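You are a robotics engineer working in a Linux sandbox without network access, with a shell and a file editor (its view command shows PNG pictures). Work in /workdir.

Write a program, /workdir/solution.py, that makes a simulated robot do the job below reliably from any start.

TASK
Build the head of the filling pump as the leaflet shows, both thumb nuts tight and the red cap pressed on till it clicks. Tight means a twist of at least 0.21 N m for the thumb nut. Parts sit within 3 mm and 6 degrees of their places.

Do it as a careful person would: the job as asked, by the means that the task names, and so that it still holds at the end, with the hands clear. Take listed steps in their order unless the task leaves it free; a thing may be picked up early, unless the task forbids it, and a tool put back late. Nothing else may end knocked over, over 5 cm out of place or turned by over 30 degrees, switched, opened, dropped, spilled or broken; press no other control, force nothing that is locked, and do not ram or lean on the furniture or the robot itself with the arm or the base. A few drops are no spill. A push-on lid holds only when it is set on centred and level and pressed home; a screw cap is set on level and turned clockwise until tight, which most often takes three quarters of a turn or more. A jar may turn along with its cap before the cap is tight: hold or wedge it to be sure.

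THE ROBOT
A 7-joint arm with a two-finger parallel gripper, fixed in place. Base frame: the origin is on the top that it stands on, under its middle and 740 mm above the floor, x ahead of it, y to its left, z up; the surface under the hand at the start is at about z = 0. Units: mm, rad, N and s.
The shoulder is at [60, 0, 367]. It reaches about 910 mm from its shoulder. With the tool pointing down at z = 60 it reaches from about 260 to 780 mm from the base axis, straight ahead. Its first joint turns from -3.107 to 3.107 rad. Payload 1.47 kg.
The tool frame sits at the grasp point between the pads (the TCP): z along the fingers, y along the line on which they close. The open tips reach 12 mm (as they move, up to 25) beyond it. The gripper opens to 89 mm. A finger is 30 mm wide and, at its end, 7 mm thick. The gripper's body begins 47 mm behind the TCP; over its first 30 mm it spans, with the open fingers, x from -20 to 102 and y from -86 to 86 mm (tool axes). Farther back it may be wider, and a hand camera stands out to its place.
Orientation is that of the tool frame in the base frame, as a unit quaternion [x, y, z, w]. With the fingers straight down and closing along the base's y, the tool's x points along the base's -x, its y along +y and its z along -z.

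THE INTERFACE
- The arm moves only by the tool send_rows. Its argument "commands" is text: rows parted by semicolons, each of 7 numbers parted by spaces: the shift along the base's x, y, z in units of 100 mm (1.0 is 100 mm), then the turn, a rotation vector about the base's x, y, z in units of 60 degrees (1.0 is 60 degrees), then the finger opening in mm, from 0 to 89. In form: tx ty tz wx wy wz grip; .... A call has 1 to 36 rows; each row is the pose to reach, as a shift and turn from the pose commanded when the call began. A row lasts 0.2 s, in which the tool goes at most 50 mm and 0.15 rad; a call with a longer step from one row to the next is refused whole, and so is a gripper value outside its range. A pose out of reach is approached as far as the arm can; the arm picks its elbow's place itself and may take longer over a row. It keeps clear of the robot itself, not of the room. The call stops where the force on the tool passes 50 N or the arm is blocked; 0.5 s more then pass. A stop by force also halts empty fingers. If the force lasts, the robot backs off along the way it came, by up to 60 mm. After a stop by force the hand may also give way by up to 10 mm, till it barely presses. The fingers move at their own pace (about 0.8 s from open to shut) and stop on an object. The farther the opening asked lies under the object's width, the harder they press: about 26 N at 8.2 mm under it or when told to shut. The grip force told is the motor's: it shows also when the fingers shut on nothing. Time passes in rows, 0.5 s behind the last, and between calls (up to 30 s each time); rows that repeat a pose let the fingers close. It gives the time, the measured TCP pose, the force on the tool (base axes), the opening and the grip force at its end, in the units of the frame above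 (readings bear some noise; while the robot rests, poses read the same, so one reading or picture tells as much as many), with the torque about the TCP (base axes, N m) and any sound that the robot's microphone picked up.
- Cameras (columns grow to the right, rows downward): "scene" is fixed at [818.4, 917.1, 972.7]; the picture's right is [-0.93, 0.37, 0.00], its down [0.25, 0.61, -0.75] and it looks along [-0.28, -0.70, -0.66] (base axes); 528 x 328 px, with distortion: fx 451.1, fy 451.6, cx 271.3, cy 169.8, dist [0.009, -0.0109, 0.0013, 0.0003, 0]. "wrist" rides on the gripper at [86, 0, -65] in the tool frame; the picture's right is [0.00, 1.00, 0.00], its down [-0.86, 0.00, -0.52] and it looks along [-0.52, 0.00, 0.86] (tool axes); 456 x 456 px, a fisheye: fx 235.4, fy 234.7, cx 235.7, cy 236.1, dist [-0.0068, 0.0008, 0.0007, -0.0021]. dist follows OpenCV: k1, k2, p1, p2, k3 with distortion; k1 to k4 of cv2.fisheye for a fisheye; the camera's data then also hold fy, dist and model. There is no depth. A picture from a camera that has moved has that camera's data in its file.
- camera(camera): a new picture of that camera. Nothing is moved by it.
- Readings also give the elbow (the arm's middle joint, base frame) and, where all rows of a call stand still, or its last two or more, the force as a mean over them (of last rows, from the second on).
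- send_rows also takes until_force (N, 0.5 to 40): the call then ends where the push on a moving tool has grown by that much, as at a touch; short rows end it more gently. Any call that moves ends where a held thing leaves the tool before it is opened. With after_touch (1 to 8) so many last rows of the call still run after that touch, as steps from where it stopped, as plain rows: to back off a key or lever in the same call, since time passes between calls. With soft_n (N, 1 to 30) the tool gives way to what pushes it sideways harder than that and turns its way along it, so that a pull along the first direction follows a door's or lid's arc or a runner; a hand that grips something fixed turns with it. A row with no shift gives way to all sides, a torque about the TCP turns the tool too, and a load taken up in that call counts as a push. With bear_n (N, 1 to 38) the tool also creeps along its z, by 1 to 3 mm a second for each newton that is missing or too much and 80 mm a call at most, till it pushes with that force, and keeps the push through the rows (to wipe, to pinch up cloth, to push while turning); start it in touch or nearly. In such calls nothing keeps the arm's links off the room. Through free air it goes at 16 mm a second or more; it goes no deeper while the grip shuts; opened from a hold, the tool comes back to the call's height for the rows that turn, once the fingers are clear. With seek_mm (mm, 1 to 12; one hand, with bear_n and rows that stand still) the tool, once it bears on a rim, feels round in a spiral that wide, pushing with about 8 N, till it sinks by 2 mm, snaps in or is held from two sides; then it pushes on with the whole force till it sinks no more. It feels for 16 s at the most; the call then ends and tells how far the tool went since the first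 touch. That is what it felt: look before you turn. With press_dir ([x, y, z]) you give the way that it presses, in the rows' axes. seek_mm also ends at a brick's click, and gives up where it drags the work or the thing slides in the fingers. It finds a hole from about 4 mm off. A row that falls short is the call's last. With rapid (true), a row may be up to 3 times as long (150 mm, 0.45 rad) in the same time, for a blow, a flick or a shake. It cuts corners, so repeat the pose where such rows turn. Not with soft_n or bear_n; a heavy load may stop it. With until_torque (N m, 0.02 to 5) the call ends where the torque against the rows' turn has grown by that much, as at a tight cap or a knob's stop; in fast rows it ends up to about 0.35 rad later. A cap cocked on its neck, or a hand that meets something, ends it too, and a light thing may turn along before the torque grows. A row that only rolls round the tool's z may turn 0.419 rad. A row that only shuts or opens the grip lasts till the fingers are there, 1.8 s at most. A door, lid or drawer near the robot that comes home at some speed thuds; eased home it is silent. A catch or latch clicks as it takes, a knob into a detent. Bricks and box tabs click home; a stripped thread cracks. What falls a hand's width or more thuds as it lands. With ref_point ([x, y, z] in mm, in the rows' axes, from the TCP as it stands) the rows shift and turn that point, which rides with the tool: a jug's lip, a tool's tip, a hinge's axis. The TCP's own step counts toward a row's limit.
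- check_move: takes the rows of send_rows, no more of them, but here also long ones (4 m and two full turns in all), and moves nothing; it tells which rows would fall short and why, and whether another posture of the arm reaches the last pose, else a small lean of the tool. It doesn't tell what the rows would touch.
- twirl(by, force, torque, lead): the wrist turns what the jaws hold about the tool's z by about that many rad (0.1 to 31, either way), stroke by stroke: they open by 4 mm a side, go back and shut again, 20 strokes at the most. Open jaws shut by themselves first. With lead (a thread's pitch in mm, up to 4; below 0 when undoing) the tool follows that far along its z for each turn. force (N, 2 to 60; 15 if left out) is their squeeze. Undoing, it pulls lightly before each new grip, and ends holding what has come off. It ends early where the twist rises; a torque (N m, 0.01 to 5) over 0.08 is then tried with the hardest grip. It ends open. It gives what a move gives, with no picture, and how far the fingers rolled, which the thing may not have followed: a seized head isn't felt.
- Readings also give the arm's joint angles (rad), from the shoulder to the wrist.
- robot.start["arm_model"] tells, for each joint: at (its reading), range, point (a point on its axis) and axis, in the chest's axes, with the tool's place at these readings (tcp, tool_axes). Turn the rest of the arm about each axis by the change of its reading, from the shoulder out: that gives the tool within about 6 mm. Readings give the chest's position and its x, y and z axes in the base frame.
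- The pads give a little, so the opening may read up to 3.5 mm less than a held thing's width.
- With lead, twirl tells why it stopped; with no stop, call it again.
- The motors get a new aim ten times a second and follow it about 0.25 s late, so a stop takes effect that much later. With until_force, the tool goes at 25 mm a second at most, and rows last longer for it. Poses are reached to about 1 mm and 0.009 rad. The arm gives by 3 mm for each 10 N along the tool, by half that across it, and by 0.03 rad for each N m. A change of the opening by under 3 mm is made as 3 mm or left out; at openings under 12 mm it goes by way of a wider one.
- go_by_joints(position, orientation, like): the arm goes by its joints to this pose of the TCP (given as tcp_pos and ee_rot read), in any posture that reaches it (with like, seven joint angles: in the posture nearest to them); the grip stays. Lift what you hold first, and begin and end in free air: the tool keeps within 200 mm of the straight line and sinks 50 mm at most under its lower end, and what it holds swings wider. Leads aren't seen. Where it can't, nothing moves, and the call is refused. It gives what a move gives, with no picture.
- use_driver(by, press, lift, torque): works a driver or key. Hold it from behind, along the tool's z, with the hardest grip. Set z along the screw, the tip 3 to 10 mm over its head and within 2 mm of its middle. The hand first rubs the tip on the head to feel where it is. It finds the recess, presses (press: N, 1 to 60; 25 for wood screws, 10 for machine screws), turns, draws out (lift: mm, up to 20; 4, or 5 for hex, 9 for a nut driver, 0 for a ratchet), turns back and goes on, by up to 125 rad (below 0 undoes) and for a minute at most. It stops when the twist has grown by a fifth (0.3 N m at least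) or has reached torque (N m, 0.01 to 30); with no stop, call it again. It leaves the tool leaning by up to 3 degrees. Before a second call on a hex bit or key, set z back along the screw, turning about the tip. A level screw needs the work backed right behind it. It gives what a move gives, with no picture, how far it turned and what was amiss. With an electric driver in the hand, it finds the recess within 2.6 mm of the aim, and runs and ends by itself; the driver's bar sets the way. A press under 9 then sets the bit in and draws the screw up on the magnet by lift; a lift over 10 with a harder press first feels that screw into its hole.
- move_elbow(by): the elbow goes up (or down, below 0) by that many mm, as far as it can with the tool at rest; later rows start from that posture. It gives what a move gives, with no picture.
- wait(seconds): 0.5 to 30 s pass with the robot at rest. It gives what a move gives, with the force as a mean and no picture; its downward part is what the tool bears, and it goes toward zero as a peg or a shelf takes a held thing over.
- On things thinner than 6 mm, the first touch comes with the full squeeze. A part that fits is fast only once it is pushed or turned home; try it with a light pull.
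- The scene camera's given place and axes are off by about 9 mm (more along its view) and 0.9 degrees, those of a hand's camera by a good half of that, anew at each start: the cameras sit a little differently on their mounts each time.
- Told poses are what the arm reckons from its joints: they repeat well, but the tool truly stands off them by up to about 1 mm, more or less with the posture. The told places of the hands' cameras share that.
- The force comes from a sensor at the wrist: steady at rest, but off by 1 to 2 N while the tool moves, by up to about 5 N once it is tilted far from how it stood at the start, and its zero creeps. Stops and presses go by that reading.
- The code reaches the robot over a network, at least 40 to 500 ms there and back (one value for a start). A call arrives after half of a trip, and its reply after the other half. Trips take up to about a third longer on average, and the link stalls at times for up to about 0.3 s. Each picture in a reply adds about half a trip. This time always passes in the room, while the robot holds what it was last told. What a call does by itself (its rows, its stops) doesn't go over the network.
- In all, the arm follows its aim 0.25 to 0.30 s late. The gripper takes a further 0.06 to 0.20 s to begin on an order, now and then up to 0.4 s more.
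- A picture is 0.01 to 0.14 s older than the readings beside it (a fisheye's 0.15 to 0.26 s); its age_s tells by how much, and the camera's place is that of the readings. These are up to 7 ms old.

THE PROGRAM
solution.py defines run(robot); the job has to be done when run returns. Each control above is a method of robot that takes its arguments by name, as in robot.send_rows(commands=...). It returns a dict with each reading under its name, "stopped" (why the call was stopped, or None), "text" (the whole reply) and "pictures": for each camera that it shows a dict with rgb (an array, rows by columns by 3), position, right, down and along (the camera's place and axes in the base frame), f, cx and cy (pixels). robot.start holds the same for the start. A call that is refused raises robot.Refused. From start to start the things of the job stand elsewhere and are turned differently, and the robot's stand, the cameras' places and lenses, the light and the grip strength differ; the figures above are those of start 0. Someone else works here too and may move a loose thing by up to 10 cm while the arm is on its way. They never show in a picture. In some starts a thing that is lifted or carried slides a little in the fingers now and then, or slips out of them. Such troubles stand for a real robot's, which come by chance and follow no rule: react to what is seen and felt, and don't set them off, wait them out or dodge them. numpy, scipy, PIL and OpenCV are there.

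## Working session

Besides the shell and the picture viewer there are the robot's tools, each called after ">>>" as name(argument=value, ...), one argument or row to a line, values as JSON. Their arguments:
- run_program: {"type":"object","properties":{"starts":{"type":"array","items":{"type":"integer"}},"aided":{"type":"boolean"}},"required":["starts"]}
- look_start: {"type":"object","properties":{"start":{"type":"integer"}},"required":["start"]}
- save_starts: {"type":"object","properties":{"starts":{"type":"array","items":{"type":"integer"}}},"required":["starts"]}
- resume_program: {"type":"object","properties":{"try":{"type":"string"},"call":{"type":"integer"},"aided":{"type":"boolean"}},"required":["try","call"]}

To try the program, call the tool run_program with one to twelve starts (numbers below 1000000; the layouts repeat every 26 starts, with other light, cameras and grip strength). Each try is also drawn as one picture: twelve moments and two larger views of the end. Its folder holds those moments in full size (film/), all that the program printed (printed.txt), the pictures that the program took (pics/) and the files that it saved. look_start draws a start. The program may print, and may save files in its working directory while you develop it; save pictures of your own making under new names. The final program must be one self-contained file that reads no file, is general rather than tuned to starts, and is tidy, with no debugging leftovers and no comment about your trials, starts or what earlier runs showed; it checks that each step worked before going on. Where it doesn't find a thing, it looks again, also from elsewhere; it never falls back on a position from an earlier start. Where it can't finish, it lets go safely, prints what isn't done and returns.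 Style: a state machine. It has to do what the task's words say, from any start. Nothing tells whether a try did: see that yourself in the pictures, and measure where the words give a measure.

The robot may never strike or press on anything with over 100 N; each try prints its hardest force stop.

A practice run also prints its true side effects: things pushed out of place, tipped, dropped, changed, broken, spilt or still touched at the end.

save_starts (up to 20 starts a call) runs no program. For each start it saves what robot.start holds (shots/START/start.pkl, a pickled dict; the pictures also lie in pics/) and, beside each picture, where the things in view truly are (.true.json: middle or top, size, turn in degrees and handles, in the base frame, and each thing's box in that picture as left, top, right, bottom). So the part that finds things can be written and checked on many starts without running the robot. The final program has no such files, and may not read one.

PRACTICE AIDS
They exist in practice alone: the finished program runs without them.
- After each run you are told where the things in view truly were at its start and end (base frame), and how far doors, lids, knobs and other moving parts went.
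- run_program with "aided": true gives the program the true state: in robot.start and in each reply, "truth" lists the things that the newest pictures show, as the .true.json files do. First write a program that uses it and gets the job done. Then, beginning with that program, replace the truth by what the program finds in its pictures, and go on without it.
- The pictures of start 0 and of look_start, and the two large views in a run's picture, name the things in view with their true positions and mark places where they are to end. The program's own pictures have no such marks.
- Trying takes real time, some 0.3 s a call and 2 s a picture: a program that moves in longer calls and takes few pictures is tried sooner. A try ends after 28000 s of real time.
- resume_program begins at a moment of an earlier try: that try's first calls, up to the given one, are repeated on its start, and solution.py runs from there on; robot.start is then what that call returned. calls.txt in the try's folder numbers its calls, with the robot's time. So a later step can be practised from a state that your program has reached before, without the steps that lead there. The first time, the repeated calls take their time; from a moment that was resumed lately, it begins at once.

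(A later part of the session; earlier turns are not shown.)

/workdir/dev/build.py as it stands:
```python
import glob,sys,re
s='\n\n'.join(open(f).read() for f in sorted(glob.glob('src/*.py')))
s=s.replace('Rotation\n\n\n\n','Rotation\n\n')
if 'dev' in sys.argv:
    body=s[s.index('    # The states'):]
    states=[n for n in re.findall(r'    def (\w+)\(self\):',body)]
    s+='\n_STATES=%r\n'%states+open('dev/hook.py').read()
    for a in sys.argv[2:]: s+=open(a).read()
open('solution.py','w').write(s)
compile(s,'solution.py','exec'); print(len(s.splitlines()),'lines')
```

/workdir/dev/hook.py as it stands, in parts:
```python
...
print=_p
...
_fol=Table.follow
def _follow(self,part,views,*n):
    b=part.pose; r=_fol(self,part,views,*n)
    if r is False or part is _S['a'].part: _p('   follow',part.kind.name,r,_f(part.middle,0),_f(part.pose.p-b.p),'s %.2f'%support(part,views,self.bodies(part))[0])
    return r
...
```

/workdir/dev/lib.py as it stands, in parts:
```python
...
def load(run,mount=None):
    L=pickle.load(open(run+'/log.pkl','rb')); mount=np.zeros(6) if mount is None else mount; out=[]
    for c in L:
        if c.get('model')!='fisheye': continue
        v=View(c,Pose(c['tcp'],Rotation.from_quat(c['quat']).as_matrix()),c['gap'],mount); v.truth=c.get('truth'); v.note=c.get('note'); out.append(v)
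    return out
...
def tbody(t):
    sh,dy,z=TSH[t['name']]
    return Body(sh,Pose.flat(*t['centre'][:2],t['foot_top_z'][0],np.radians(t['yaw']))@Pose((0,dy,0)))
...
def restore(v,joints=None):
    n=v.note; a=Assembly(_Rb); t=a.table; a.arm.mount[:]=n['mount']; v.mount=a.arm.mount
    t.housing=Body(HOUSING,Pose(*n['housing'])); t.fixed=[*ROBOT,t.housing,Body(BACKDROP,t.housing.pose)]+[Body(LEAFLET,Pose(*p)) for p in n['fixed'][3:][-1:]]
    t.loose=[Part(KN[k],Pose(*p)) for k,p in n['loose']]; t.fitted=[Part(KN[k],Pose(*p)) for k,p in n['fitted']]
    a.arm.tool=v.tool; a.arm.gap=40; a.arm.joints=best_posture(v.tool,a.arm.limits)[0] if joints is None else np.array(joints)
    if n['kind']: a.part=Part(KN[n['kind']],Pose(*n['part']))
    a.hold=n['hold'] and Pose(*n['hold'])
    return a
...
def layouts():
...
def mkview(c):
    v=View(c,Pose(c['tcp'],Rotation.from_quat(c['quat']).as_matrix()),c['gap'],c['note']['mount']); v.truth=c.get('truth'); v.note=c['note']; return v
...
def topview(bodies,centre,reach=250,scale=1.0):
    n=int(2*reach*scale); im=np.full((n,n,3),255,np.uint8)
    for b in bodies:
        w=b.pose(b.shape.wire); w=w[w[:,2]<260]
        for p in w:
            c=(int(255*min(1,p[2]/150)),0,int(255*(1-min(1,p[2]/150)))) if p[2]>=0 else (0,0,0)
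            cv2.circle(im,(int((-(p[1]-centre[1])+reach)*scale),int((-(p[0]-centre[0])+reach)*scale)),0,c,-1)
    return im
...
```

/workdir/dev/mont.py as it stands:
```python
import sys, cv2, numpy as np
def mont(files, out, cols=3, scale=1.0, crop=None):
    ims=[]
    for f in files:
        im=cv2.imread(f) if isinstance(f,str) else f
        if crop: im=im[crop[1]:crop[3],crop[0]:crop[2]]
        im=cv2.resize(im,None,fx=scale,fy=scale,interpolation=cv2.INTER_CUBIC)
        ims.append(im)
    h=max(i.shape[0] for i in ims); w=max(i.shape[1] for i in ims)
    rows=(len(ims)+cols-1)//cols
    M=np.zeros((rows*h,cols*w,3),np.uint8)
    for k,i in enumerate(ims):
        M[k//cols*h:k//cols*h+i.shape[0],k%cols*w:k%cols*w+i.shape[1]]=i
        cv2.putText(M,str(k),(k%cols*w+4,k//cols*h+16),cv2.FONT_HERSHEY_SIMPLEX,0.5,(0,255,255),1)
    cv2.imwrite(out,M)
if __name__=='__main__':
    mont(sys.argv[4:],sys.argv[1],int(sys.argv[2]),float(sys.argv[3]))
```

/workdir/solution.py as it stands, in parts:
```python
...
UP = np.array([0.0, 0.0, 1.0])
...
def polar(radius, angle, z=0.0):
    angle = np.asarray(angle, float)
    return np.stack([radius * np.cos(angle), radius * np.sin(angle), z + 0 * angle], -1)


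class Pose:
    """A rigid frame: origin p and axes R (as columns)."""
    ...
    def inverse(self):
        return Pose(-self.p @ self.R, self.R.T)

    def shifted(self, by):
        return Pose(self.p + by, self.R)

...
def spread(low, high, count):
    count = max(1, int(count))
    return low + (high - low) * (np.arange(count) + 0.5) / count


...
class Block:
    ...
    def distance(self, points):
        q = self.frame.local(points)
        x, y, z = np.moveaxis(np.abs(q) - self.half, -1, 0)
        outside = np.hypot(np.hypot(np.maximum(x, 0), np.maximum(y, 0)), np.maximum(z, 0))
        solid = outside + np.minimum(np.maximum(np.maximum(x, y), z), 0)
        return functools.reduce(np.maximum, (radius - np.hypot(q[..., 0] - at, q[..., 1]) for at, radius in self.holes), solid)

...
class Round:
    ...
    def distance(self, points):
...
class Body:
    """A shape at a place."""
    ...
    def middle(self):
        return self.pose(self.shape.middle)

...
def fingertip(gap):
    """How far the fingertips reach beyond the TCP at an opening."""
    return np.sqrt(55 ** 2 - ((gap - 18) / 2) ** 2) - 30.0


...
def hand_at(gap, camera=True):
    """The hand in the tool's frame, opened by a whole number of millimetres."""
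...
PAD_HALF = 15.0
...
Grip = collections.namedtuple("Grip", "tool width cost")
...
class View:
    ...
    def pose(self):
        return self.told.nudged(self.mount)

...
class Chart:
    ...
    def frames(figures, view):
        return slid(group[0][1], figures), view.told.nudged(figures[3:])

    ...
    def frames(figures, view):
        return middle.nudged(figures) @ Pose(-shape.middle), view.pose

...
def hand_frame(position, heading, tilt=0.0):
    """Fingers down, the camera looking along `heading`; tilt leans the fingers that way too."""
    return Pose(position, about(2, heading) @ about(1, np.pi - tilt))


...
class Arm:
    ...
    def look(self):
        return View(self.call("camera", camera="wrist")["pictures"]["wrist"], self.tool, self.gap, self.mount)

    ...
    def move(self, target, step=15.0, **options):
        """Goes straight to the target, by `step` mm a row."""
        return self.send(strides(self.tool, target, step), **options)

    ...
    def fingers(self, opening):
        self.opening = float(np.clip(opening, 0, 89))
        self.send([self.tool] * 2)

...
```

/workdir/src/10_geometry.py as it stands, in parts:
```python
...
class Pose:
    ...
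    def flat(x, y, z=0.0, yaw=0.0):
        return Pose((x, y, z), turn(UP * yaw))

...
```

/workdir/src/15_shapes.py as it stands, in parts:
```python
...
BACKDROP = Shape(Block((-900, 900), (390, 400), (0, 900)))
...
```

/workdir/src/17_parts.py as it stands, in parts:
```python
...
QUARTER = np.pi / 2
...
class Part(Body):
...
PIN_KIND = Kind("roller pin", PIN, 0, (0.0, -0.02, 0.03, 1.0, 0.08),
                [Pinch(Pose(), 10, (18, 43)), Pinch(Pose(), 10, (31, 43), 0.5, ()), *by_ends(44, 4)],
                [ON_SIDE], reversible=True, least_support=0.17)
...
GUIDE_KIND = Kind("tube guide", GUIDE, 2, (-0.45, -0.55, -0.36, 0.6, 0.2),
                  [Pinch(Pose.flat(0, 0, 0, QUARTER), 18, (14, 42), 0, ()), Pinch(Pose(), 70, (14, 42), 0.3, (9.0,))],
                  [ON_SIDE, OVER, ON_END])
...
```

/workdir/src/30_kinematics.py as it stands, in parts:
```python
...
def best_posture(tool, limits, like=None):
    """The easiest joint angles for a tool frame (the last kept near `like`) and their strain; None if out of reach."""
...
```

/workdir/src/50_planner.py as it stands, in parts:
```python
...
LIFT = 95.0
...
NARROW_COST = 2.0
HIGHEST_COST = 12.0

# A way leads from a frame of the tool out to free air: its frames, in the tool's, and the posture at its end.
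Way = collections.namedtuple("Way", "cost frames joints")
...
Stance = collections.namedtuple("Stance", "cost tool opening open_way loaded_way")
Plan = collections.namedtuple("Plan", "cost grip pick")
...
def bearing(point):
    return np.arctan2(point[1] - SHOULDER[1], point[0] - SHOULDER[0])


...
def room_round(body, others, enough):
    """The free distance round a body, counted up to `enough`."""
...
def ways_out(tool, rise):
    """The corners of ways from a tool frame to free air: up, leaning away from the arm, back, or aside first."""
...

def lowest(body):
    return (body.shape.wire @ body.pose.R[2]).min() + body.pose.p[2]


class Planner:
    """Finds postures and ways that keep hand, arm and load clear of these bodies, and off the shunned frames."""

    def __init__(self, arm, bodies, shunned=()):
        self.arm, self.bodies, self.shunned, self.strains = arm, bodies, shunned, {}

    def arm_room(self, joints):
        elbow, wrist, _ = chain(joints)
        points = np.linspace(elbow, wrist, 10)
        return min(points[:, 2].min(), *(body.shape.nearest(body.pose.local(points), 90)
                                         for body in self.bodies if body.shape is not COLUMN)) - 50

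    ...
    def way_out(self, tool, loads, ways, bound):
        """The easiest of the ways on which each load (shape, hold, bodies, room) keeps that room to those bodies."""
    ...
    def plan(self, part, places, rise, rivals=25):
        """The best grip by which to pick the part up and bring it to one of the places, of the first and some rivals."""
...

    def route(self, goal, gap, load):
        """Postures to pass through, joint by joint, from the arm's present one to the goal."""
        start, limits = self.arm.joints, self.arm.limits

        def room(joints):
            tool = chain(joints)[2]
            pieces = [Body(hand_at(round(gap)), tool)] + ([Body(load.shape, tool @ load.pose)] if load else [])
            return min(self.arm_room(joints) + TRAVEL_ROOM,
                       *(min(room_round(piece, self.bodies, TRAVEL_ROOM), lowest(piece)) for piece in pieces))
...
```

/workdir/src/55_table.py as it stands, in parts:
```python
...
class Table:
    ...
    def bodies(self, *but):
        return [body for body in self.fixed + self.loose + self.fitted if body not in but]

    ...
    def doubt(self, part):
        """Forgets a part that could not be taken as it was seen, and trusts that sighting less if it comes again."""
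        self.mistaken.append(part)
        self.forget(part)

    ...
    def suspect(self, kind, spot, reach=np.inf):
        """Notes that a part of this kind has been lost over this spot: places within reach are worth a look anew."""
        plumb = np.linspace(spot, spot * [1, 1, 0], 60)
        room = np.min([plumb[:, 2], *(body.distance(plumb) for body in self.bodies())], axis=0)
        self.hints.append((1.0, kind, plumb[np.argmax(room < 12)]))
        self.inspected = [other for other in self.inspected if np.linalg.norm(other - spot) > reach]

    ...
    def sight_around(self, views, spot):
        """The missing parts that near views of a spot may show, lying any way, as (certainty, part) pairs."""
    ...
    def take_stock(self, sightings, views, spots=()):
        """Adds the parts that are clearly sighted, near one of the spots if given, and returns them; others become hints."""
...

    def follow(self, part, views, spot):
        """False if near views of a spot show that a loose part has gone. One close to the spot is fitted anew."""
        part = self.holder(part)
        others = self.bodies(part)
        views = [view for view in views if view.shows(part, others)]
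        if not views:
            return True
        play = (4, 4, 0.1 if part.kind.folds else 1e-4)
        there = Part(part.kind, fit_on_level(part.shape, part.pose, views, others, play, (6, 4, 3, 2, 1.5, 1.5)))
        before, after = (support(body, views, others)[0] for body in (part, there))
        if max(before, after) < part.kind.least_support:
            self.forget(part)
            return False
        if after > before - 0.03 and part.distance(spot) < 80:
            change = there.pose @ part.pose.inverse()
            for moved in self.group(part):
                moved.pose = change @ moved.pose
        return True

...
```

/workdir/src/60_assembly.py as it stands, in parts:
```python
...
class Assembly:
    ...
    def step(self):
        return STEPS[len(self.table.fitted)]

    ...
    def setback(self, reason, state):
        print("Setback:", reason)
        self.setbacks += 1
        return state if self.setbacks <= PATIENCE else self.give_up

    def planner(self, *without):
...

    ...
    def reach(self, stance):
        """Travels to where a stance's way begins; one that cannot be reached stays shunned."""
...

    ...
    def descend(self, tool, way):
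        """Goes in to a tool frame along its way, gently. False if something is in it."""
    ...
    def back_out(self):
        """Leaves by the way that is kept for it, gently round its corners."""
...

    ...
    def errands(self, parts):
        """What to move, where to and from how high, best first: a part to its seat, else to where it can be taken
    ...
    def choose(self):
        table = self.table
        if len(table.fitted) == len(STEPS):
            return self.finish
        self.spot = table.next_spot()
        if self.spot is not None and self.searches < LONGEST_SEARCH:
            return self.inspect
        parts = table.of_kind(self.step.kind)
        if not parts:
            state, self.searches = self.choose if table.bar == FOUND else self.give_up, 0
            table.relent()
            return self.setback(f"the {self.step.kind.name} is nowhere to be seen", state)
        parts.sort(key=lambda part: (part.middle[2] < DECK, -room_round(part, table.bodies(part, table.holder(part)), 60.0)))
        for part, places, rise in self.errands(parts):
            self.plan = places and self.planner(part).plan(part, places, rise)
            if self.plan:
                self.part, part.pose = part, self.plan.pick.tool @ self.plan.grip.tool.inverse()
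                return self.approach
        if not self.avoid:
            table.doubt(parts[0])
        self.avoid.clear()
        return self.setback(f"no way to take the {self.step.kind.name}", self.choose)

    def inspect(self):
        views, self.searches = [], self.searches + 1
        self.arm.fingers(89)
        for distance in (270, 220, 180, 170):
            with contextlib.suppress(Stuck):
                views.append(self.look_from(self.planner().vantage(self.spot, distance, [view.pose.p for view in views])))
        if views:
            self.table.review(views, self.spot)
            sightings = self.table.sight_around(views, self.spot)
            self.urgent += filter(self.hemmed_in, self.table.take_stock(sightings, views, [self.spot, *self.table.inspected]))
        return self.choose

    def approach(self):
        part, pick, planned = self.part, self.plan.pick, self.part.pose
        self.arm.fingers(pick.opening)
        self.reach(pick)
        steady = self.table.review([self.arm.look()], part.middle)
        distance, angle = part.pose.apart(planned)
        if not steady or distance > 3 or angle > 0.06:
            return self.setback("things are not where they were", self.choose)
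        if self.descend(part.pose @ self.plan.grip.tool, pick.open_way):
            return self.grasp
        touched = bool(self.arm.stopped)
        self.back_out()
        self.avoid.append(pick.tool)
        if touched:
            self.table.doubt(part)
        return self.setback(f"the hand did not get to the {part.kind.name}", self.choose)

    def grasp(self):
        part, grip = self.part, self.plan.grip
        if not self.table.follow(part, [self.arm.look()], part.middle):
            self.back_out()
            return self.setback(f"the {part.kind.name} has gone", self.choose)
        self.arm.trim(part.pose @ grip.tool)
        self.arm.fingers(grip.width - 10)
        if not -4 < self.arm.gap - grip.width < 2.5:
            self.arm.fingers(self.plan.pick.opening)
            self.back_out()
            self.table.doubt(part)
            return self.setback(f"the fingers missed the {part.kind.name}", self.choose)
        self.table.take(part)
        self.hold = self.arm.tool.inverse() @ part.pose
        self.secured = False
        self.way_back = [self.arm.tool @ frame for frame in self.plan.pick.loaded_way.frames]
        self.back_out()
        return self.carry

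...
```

```bash
cd /workdir && python - <<'EOF'
import re
p='src/50_planner.py'; s=open(p).read()
s=s.replace('''HIGHEST_COST = 12.0
''','''HIGHEST_COST = 12.0
TIP_GRIP = Grip(Pose(-fingertip(0) * UP), 0, 0)
''')
s=s.replace('''def lowest(body):
    return (body.shape.wire @ body.pose.R[2]).min() + body.pose.p[2]
''','''def lowest(body):
    return (body.shape.wire @ body.pose.R[2]).min() + body.pose.p[2]


def touches(part):
    """Frames for the shut fingertips, upright or aslant, just over the top of a part."""
    steps = np.arange(-80, 81, 1.5)
    level = part.pose(part.shape.wire)[:, 2].max() - 3
    spots = np.stack(np.meshgrid(part.middle[0] + steps, part.middle[1] + steps, level), -1).reshape(-1, 3)
    outside = part.distance(spots)
    spots = spots[outside < outside.min() + 0.3]
    return [hand_frame(spot + 6 * UP, heading, tilt) @ Pose((-PAD_HALF * np.sign(tilt), 0, 0))
            for spot in spots[spread(0, len(spots), 3).astype(int)]
            for heading in spread(0, 2 * np.pi, 16) for tilt in (0.0, -0.35, 0.35, -0.7, 0.7)]
''')
s=s.replace('''    def route(self, goal, gap, load):''','''    def drag(self, part):
        """A plan to lay the shut fingertips on a part that no grip fits, and to draw it over the table into the open."""
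        options = self.options(TIP_GRIP, touches(part), 0, HIGHEST_COST)
        hand, room = (hand_at(0), Pose(), self.bodies, 1.2), room_round(part, self.bodies, 2.0) - 0.5
        shifts = np.concatenate([polar(length, spread(0, 2 * np.pi, 16)) for length in (40, 80)])
        gains = np.array([room_round(Body(part.shape, part.pose.shifted(shift)), self.bodies, 150.0) for shift in shifts])
        for shift, (cost, tool) in itertools.product(shifts[np.argsort(-gains)[:12]], options):
            loads = [hand, (part.shape, tool.inverse() @ part.pose, self.bodies, room)]
            drawn = self.way_out(tool, loads, [[tool.shifted(shift), tool.shifted(shift + LIFT * UP)]], HIGHEST_COST)
            way = drawn and self.way_out(tool, [hand], ways_out(tool, LIFT), HIGHEST_COST)
            if way:
                return Plan(cost, TIP_GRIP, Stance(cost, tool, 0, way, drawn))
        return None

    def route(self, goal, gap, load):''')
open(p,'w').write(s)

p='src/60_assembly.py'; s=open(p).read()
s=s.replace('''        if not self.avoid:
            table.doubt(parts[0])
        self.avoid.clear()
        return self.setback(f"no way to take the {self.step.kind.name}", self.choose)
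''','''        self.part = parts[0]
        self.plan = not self.avoid and lowest(self.part) < 3 and self.planner(self.part).drag(self.part)
        if not self.avoid and not self.plan:
            table.doubt(self.part)
        self.avoid.clear()
        return self.setback(f"no way to take the {self.step.kind.name}", self.drag if self.plan else self.choose)
''')
s=s.replace('''    def approach(self):''','''    def drag(self):
        part, pick = self.part, self.plan.pick
        self.table.doubt(part)
        self.arm.fingers(pick.opening)
        self.reach(pick)
        if self.descend(pick.tool, pick.open_way) and not self.arm.shift(-7 * UP, 1.0, until_force=4):
            self.arm.shift(-2 * UP, 1.0)
            start, end = self.arm.tool, self.arm.tool @ pick.loaded_way.frames[0]
            self.arm.move(end, 4.0, until_force=20)
            self.way_back = [self.arm.tool.shifted(LIFT * UP)]
            self.table.suspect(part.kind, part.middle + self.arm.tool.p - start.p)
        self.back_out()
        return self.choose

    def approach(self):''')
s=s.replace('''        if not self.table.follow(part, [self.arm.look()], part.middle):
            self.back_out()''','''        if not self.table.follow(part, [self.arm.look()], part.middle, strictness=0.5):
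            self.back_out()''')
s=s.replace('''            sightings = self.table.sight_around(views, self.spot)
            self.urgent += filter(self.hemmed_in, self.table.take_stock(sightings, views, [self.spot, *self.table.inspected]))
''','''            sightings, spots = self.table.sight_around(views, self.spot), [self.spot, *self.table.inspected]
            self.urgent += filter(self.hemmed_in, self.table.take_stock(sightings, views, spots))
''')
open(p,'w').write(s)

p='src/55_table.py'; s=open(p).read()
s=s.replace("def follow(self, part, views, spot):","def follow(self, part, views, spot, strictness=1.0):")
s=s.replace("if max(before, after) < part.kind.least_support:","if max(before, after) < strictness * part.kind.least_support:")
open(p,'w').write(s)
EOF
grep -n "follow\|def back_out\|def descend" dev/hook.py; python dev/build.py; sed -n 108,116p solution.py; grep -E "^(29[0-9]|300) .*pic" runs/027_start162/trace.txt
```

```text
84:_fol=Table.follow
85:def _follow(self,part,views,*n):
87:    if r is False or part is _S['a'].part: _p('   follow',part.kind.name,r,_f(part.middle,0),_f(part.pose.p-b.p),'s %.2f'%support(part,views,self.bodies(part))[0])
89:Table.follow=_follow
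1975 lines
        q = self.frame.local(points)
        x, y, z = np.moveaxis(np.abs(q) - self.half, -1, 0)
        outside = np.hypot(np.hypot(np.maximum(x, 0), np.maximum(y, 0)), np.maximum(z, 0))
        solid = outside + np.minimum(np.maximum(np.maximum(x, y), z), 0)
        return functools.reduce(np.maximum, (radius - np.hypot(q[..., 0] - at, q[..., 1]) for at, radius in self.holes), solid)

    def hides(self, points, eye):
        start, ways = self.frame.local(eye), (points - eye) @ self.frame.R + 1e-9
        a, b = (-self.half - start) / ways, (self.half - start) / ways
291  664   pic 65
293  668   pic 66
295  672   pic 67
298  693   pic 68
300  698   pic 69
```

```bash
cd /workdir && python - <<'EOF'
p='src/60_assembly.py'; s=open(p).read()
s=s.replace('''        self.table.doubt(part)
        self.arm.fingers(pick.opening)
        self.reach(pick)
        if self.descend''','''        self.arm.fingers(pick.opening)
        self.reach(pick)
        if self.descend''')
s=s.replace('''            self.table.suspect(part.kind, part.middle + self.arm.tool.p - start.p)
        self.back_out()
        return self.choose''','''            self.table.suspect(part.kind, part.middle + self.arm.tool.p - start.p)
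        self.back_out()
        self.table.doubt(part)
        return self.choose''')
open(p,'w').write(s)
p='src/10_geometry.py'; s=open(p).read()
s=s.replace('''        return functools.reduce(np.maximum, (radius - np.hypot(q[..., 0] - at, q[..., 1]) for at, radius in self.holes), solid)
''','''        holes = (radius - np.hypot(q[..., 0] - at, q[..., 1]) for at, radius in self.holes)
        return functools.reduce(np.maximum, holes, solid)
''')
open(p,'w').write(s)
s=open('dev/hook.py').read()
s=s.replace("def _follow(self,part,views,*n):","def _follow(self,part,views,*n,**k):").replace("_fol(self,part,views,*n)","_fol(self,part,views,*n,**k)")
open('dev/hook.py','w').write(s)
EOF
sed -n 84,89p dev/hook.py; grep -n "'survey'\|STATES\|for _n in" dev/hook.py | cut -c1-250
cat > dev/t104.py <<'EOF'
from lib import *
for run,pic,kind,pose in (('027_start155',38,PIN_KIND,Pose.flat(629,-55.5,0,np.arctan2(0.3,0.95)+QUARTER)@PIN_KIND.rests[1]),
                          ('027_start162',69,GUIDE_KIND,Pose.flat(183,90,0,np.arctan2(1,-0.2)+QUARTER)@GUIDE_KIND.rests[1])):
    L=[c for c in pickle.load(open(f'runs/{run}/log.pkl','rb')) if c.get('model')=='fisheye']
    v=mkview(L[pic]); a=restore(v); t=a.table
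    t.occupied=[tbody(x).middle for x in layouts()[int(run[-3:])%26][2] if x['name']!='leaflet']
    part=Part(kind,pose); print(part.middle,part.pose.R[:,2])
    t.loose=[p for p in t.loose if p.kind is not kind]+[part]
    for rep in range(3):
        t0=time.time(); pl=a.planner(part).drag(part); print('drag %.1fs'%(time.time()-t0))
        if not pl: break
        tool=pl.pick.tool; end=tool@pl.pick.loaded_way.frames[0]
        print(pl.cost,tool.p,tool.R[:,2],end.p-tool.p,len(pl.pick.open_way.frames))
        part.pose=part.pose.shifted(end.p-tool.p)
        ok=False
        for p,places,rise in a.errands([part]):
            q=places and a.planner(p).plan(p,places,rise)
            if q: print(' then',p.kind.name,q.cost); ok=True; break
        if ok: break
EOF
OMP_NUM_THREADS=1 timeout 500 python dev/t104.py
```

```text
_fol=Table.follow
def _follow(self,part,views,*n,**k):
    b=part.pose; r=_fol(self,part,views,*n,**k)
    if r is False or part is _S['a'].part: _p('   follow',part.kind.name,r,_f(part.middle,0),_f(part.pose.p-b.p),'s %.2f'%support(part,views,self.bodies(part))[0])
    return r
Table.follow=_follow
50:for _n in _STATES: _wrap(_n)
[629.   -55.5    4.83] [0.95 0.3  0.  ]
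drag 0.4s
0.00350459204264042 [616.5  -59.    36.92] [-0.  0. -1.] [ -7.8  -39.23   0.  ] 1
 then roller pin 4.883534884700737
[183.  90.   9.] [-0.2   0.98  0.  ]
drag 0.3s
```

```bash
cd /workdir && cat src/30_kinematics.py | sed -n 1,70p; cat > dev/t105.py <<'EOF'
from lib import *
L=[c for c in pickle.load(open(f'runs/027_start162/log.pkl','rb')) if c.get('model')=='fisheye']
v=mkview(L[69]); a=restore(v); t=a.table; print(a.arm.limits.T)
t.loose=[p for p in t.loose if p.kind is not GUIDE_KIND]
pl=a.planner()
for tilt in (0,0.35,0.7,1.0,1.2):
  for sgn in (1,-1):
    row=[]
    for h in np.radians([-60,-30,0,30,60]):
        head=bearing([183,90,0])+h+np.pi*(sgn>0)
        tool=hand_frame((190,91,21),head,sgn*tilt)@Pose((-15*np.sign(sgn*tilt),0,0))@TIP_GRIP.tool
        j,e=best_posture(tool,a.arm.limits)
        row.append('%5.1f/%4.0f/%3.0f'%(e,room_round(Body(hand_at(0),tool),pl.bodies,30.),pl.arm_room(j) if j is not None else -99))
    print(tilt,sgn,*row)
EOF
OMP_NUM_THREADS=1 timeout 500 python dev/t105.py
```

```text
# ---------------------------------------------------------------- the arm's chain

SHOULDER = np.array([60.0, 0.0, 367.0])
UPPER_ARM = np.array([52.5, 0.0, 293.0])
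FOREARM = np.array([-77.5, 0.0, 342.5])
WRIST = np.array([-76.0, 0.0, 247.0])
ELBOW_SWING = 110.0
REACH = 910.0


def about(axis, angles):
    cross = np.cross(np.eye(3), np.eye(3)[axis])
    return np.eye(3) + np.multiply.outer(np.sin(angles), cross) + np.multiply.outer(1 - np.cos(angles), cross @ cross)


def chain(q):
    """Elbow, wrist and tool frame at these joint angles."""
    upper = about(2, q[0]) @ about(1, q[1]) @ about(2, q[2])
    fore = upper @ about(1, q[3])
    hand = fore @ about(2, q[4]) @ about(1, q[5])
    elbow = SHOULDER + upper @ UPPER_ARM
    wrist = elbow + fore @ FOREARM
    return elbow, wrist, Pose(wrist + hand @ WRIST, hand @ about(2, q[6] + np.pi))


def postures(tool, limits):
    """Sets of joint angles that give this tool frame, with the elbow on top and the wrist not rolled over."""
    q7 = np.linspace(*limits[6], 360)
    hand = tool.R @ about(2, -q7 - np.pi)
    reach = tool.p - hand @ WRIST - SHOULDER
    a, b = np.linalg.norm(UPPER_ARM), np.linalg.norm(FOREARM)
    bend = ((reach ** 2).sum(1) - a * a - b * b) / (2 * a * b)
    q4 = np.arccos(np.clip(bend, -1, 1)) + np.arctan2(*UPPER_ARM[::2]) - np.arctan2(*FOREARM[::2])
    in_fore = about(1, -q4) @ UPPER_ARM + FOREARM
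    in_hand = np.einsum("nij,ni->nj", hand, reach)
    sine = -in_hand[:, 1] / np.minimum(in_fore[:, 0], -1e-6)
    q5 = np.arcsin(np.clip(sine, -1, 1))
    q6 = wrap(np.arctan2(in_fore[:, 0] * np.cos(q5), in_fore[:, 2]) - np.arctan2(in_hand[:, 0], in_hand[:, 2]))
    upper = hand @ about(1, -q6) @ about(2, -q5) @ about(1, -q4)
    side = np.where(upper[:, 2, 0] > 0, -1, 1)
    q1 = np.arctan2(side * upper[:, 1, 2], side * upper[:, 0, 2])
    q2 = side * np.arccos(np.clip(upper[:, 2, 2], -1, 1))
    q3 = np.arctan2(side * upper[:, 2, 1], -side * upper[:, 2, 0])
    elbow, sideways = upper @ UPPER_ARM, unit(np.cross(UP, reach))
    on_top = (np.abs((elbow * sideways).sum(1)) < ELBOW_SWING) & ((np.cross(elbow, reach) * sideways).sum(1) > 0)
    q = np.stack([q1, q2, q3, q4, q5, q6, q7], 1)[(np.abs(bend) < 1) & (np.abs(sine) < 0.97) & on_top]
    return q[((q >= limits[:, 0]) & (q <= limits[:, 1])).all(1)]


def strain(q, limits):
    """How awkward postures are: elbow swung out, wrist rolled over, joints near their ends."""
    room = np.minimum(q - limits[:, 0], limits[:, 1] - q)
    swing = np.abs(np.sin(q[:, 2]) * np.sin(q[:, 1]))
    return (0.25 * q[:, 2] ** 2 + 1.5 * swing ** 2 + 0.3 * q[:, 4] ** 2 + 0.03 * q[:, 6] ** 2
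            + 25 * (np.maximum(0.3 - room, 0) ** 2).sum(1))


def best_posture(tool, limits, like=None):
    """The easiest joint angles for a tool frame (the last kept near `like`) and their strain; None if out of reach."""
    q = postures(tool, limits)
    if not len(q):
        return None, np.inf
    effort = strain(q, limits)
    best = np.argmin(effort if like is None else effort + (q[:, 6] - like[6]) ** 2)
    return q[best], effort[best]


def hand_frame(position, heading, tilt=0.0):
    """Fingers down, the camera looking along `heading`; tilt leans the fingers that way too."""
    return Pose(position, about(2, heading) @ about(1, np.pi - tilt))
[[-3.05 -2.02 -3.05 -0.05 -3.05 -1.66 -3.05]
 [ 3.05  2.06  3.05  3.16  3.05  3.11  3.05]]
0 1   inf/  -2/-99   inf/  -7/-99   inf/  -1/-99   inf/  -9/-99   inf/  -7/-99
0 -1   inf/   1/-99   inf/ -29/-99   inf/ -47/-99   inf/  -9/-99   inf/  -7/-99
0.35 1   0.9/ -14/ 40   0.7/ -21/ 40   0.6/  -7/ 40   0.7/  -5/ 40   1.0/  -8/ 40
0.35 -1   1.5/   2/ 40   1.1/ -17/ 40   0.9/ -25/ 40   1.1/ -14/ 40   1.5/  -8/-17
0.7 1   0.1/ -35/ 40   0.0/ -35/ 40   0.0/ -35/ 40   0.0/ -22/ 40   0.1/ -13/ 40
0.7 -1   0.4/ -12/ 40   0.4/ -22/ 40   0.5/ -10/ 40   0.4/  -8/ 40   0.4/ -13/ 30
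1.0 1   0.1/ -35/ 40   0.0/ -42/ 40   0.0/ -35/ 40   0.0/ -21/ 40   0.1/ -20/ 40
1.0 -1   0.4/ -35/ 40   0.5/ -42/ 40   0.6/ -30/ 40   0.5/ -20/ 40   0.4/ -20/ 14
1.2 1   0.0/ -42/ 40   0.0/ -41/ 40   0.0/ -40/ 40   0.0/ -35/ 40   0.0/ -20/ 40
1.2 -1   0.5/ -42/ 40   0.5/ -41/ 38   0.6/ -40/ 40   0.5/ -35/ 40   0.5/ -20/ 19
```

```bash
cd /workdir && sed -i 's/for spot in spots\[spread(0, len(spots), 3).astype(int)\]/for spot in spots[spread(0, len(spots), 7).astype(int)]/; s/for heading in spread(0, 2 \* np.pi, 16) for tilt in (0.0, -0.35, 0.35, -0.7, 0.7)/for heading in spread(0, 2 * np.pi, 24) for tilt in (0.0, -0.25, 0.25, -0.5, 0.5)/' src/50_planner.py && OMP_NUM_THREADS=1 timeout 500 python dev/t104.py; sed -n 44,50p dev/hook.py | cut -c1-220; grep -n "_STATES=" dev/hook.py | cut -c1-300
```

```text
[629.   -55.5    4.83] [0.95 0.3  0.  ]
drag 1.4s
0.0012267176265048918 [624.   -57.5   36.92] [-0.  0. -1.] [ -7.8  -39.23   0.  ] 1
 then roller pin 4.88353488470074
[183.  90.   9.] [-0.2   0.98  0.  ]
drag 1.0s
            P=self.arm.tool@self.hold; _p('   ended off goal (housing axes)',self.part.kind.name,_f(self.table.housing.pose.R.T@(P.p-self.goal.p),2),'ang %.1f'%np.degrees(P.apart(self.goal)[1]),'toolx',_f(self.table.hous
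        r=f(self)
        if name=='measure': _p('   housing',_f(self.table.housing.pose.p,2),'%.2f'%np.degrees(self.table.housing.pose.yaw),'mount',_f(self.arm.mount[:3],2),_f(self.arm.mount[3:]*1000)); _p('   loose',[(p.kind.name,_f(p.m
        if _tm.process_time()-t0>8: _p('   cpu %.0f'%(_tm.process_time()-t0))
        return r
    setattr(Assembly,name,g)
for _n in _STATES: _wrap(_n)
```

```bash
cd /workdir && grep -n "_STATES" dev/hook.py | head -2 | cut -c1-300; cat > dev/t105.py <<'EOF'
from lib import *
L=[c for c in pickle.load(open(f'runs/027_start162/log.pkl','rb')) if c.get('model')=='fisheye']
v=mkview(L[69]); a=restore(v); t=a.table
t.loose=[p for p in t.loose if p.kind is not GUIDE_KIND]
part=Part(GUIDE_KIND,Pose.flat(183,90,0,np.arctan2(1,-0.2)+QUARTER)@GUIDE_KIND.rests[1])
pl=a.planner()
o=pl.options(TIP_GRIP,touches(part),0,12)
for c,tool in o:
    print(round(c,2),tool.p,tool.R[:,2],tool.R[:,0],room_round(Body(hand_at(0),tool),pl.bodies,30.), pl.way_out(tool,[(hand_at(0),Pose(),pl.bodies,1.2)],ways_out(tool,LIFT),12) is not None)
im=topview([b for b in t.bodies() if b.shape is not BACKDROP]+[part]+[Body(hand_at(0),o[0][1])]*bool(o),part.middle[:2],250,1.2)
cv2.imwrite('v/a.png',np.hstack([im,cv2.resize(v.rgb[...,::-1].astype(np.uint8),(600,600))]))
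EOF
OMP_NUM_THREADS=1 timeout 500 python dev/t105.py
```

```text
50:for _n in _STATES: _wrap(_n)
1.52 [183.62 101.77  48.22] [-0.23  0.09 -0.97] [-0.9   0.37  0.25] 3.884676918405979 False
1.75 [183.04  99.61  48.22] [-0.25  0.03 -0.97] [-0.96  0.13  0.25] 4.177147349397302 True
1.82 [163.54 107.11  48.22] [-0.25  0.03 -0.97] [-0.96  0.13  0.25] 4.768748296176284 True
2.16 [191.5   98.5   45.26] [ 0. -0. -1.] [-0.99  0.13 -0.  ] 5.822750361187403 False
2.21 [191.5   98.5   45.26] [ 0. -0. -1.] [-0.92  0.38 -0.  ] 5.019642293913801 False
```

View /workdir/v/a.png

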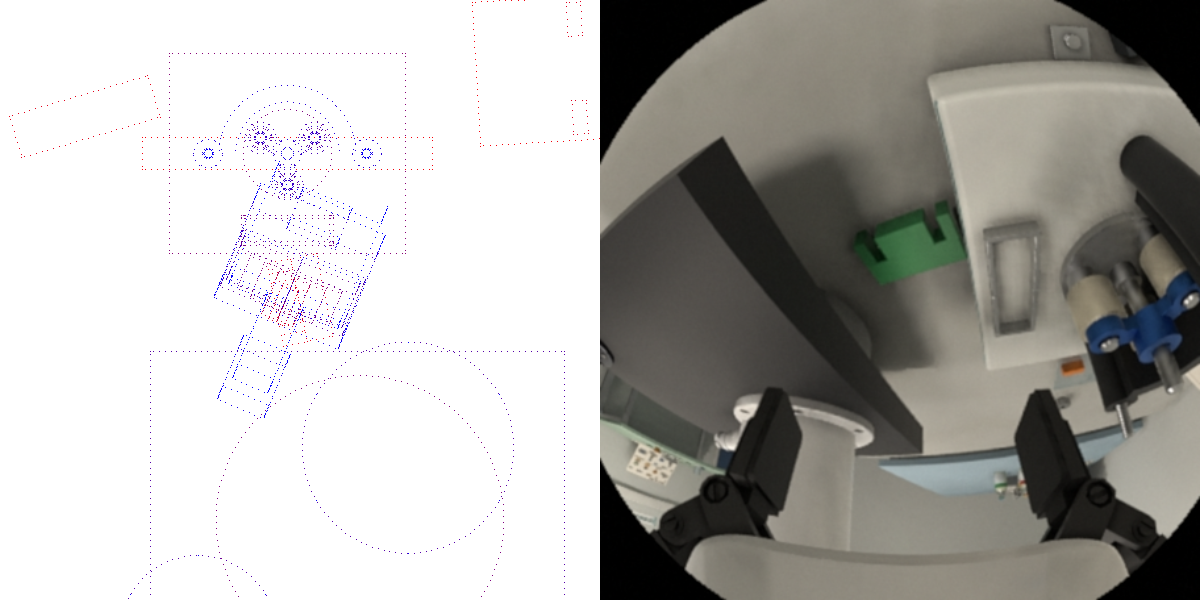

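```bash
cd /workdir && grep -n "_STATES" dev/*.py | head -3 | cut -c1-200; sed -n 36,43p dev/hook.py | cut -c1-260; python dev/resume.py 027_start155 38 'roller pin' 629 -55 10; sed -n 165,170p runs/027_start155/calls.txt
```

```text
dev/build.py:7:    s+='\n_STATES=%r\n'%states+open('dev/hook.py').read()
dev/hook.py:50:for _n in _STATES: _wrap(_n)
    f=getattr(Assembly,name)
    def g(self):
        _S['state']=name; t0=_tm.process_time()
        _p('==',name,len(self.table.fitted),'tcp',_f(self.arm.tool.p,0))
        if name=='approach':
            pl=self.plan; w=[pl.pick.tool]
            _p('  ',self.part.kind.name,_f(self.part.middle),'cost %.2f tilt %.0f'%(pl.cost,np.degrees(np.pi-w[0].lean)),'tips',_f(pl.grip.tool((0,0,fingertip(pl.grip.width)))),'w',pl.grip.width,'ways',len(pl.pick.open_way.frames),len(pl.pick.loaded_way.frames
        if name in('release','press') and self.hold:
2096 lines
call 168
165 332.8 s go_by_joints
166 333.1 s camera
167 336.1 s go_by_joints
168 336.3 s camera
169 345.9 s send_rows
170 347.8 s go_by_joints
```

```bash
cd /workdir && printf '\nPATIENCE=6; LONGEST_SEARCH=6; del STEPS[3:]\n' >> solution.py && tail -3 solution.py
```

```text
    _run(robot)

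PATIENCE=6; LONGEST_SEARCH=6; del STEPS[3:]
```

>>> resume_program(
  try="027_start155",
  call=168,
  aided=true,
)

```text
start 155: the program ran to its end; ended at 456 s after 55 calls; force stops 0; side effects: none; picture: runs/028_start155/film.png
truly, at the start (base frame, mm): roller pin middle [673.0, 59.0, 26.0], turned -99.0 degrees; pump roller middle [429.0, 73.0, 11.0], turned -179.0 degrees; roller pin middle [667.0, 20.0, 26.0], turned -99.0 degrees; pump roller middle [768.0, 119.0, 11.0], turned 30.0 degrees; roller pin middle [661.0, -20.0, 26.0], turned -99.0 degrees; pump roller middle [709.0, 369.0, 11.0], turned 6.0 degrees; rotor star middle [401.0, 208.0, 9.0], turned -10.0 degrees; curved track middle [305.0, -111.0, 29.0], turned 68.0 degrees; tube guide middle [595.0, 303.0, 21.0], turned 49.0 degrees; pump cover middle [376.0, -245.0, 10.0], turned -137.0 degrees; thumb nut middle [126.0, -342.0, 8.0], turned 86.0 degrees; thumb nut middle [169.0, -207.0, 8.0], turned -114.0 degrees; shaft cap middle [281.0, -384.0, 10.0], turned 8.0 degrees
truly, at the end (base frame, mm): 
 55  456 The pump head is built. | real 137 cpu 18 | setbacks 1
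```

```bash
cd /workdir && grep -v "pic " runs/028_start155/trace.txt | cut -c1-200 | head -40
```

```text
  0    0 == choose 2 tcp [620 -59 116]
  0    0 == inspect 2 tcp [620 -59 116]
  9  350    spot [629 -55 10] sight r pin 0.62 [629 -55 5] l90 off (1, 0)
  9  350    truth ('r pin', (628.0, -55.0, 5.0), 90)
  9  350    add roller pin [629 -55 5] zaxis [1.0 0.3 0.0] b 0.42
  9  350 == choose 2 tcp [628 -54 114]
  9  350 Setback: no way to take the roller pin
  9  350 == drag 2 tcp [628 -54 114]
 13  370    send_rows until=4 [625.3 -57.2 33.9] F [0.3 -0.3 1.0] T [0.030 0.020 0.010] gap 0.0 22.3 stopped in row 8:    
 16  378 == choose 2 tcp [618 -96 127]
 16  378 == inspect 2 tcp [618 -96 127]
 25  396    spot [621 -94 3] sight r pin 0.49 [619 -77 5] l90 off (2, 0) | r pin -0.04 [761 97 22] l0 off (225, 90)
 25  396    truth ('r pin', (618.0, -76.0, 5.0), 90)
 25  396    add roller pin [619 -77 5] zaxis [-1.0 -0.3 0.0] b 0.33
 25  396 == choose 2 tcp [621 -93 108]
 25  396 == approach 2 tcp [621 -93 108]
 25  396    roller pin [619.3 -76.9 4.9] cost 5.76 tilt 10 tips [0.0 0.0 30.8] w 10 ways 1 1 q [-0.11 0.73 0.00 1.58 -0.09 1.00 -0.37]
 28  406    follow roller pin True [619 -76 5] [-0.7 0.5 0.0] s 0.59
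 29  411 == grasp 2 tcp [631 -72 30]
 30  411    follow roller pin True [619 -77 5] [0.0 -0.8 0.0] s 0.42
 34  418 == carry 2 tcp [631 -73 124]
 37  425 == insert 2 tcp [537 25 215]
 42  436    send_rows until=6 soft_=2 [536.3 24.5 116.9] F [-3.1 -1.8 0.9] T [0.250 -0.090 0.090] gap 10.0 26.7    
 43  437    send_rows until=6 soft_=2 [536.6 24.3 113.8] F [-3.3 -0.5 1.5] T [0.290 -0.110 0.110] gap 10.0 26.9    
 44  438    send_rows until=4 soft_=2 [536.5 24.2 111.3] F [-2.9 -2.0 2.1] T [0.270 -0.130 0.130] gap 10.0 26.7 stopped in row 6:    
 44  438 == release 2 tcp [536 24 111]
 44  438    ended off goal (housing axes) roller pin [0.00 0.06 1.02] ang 0.2 toolx [0.2 0.0 1.0]
 46  442 == verify 2 tcp [537 24 184]
 54  453    seat 3 views h -0.1
 54  453 == choose 3 tcp [582 -14 212]
 54  453 == finish 3 tcp [582 -14 212]
 55  456 The pump head is built.
```

```bash
cd /workdir && cp -r src old/src_029 && python dev/build.py dev dev/drops.py
```

```text
2113 lines
```

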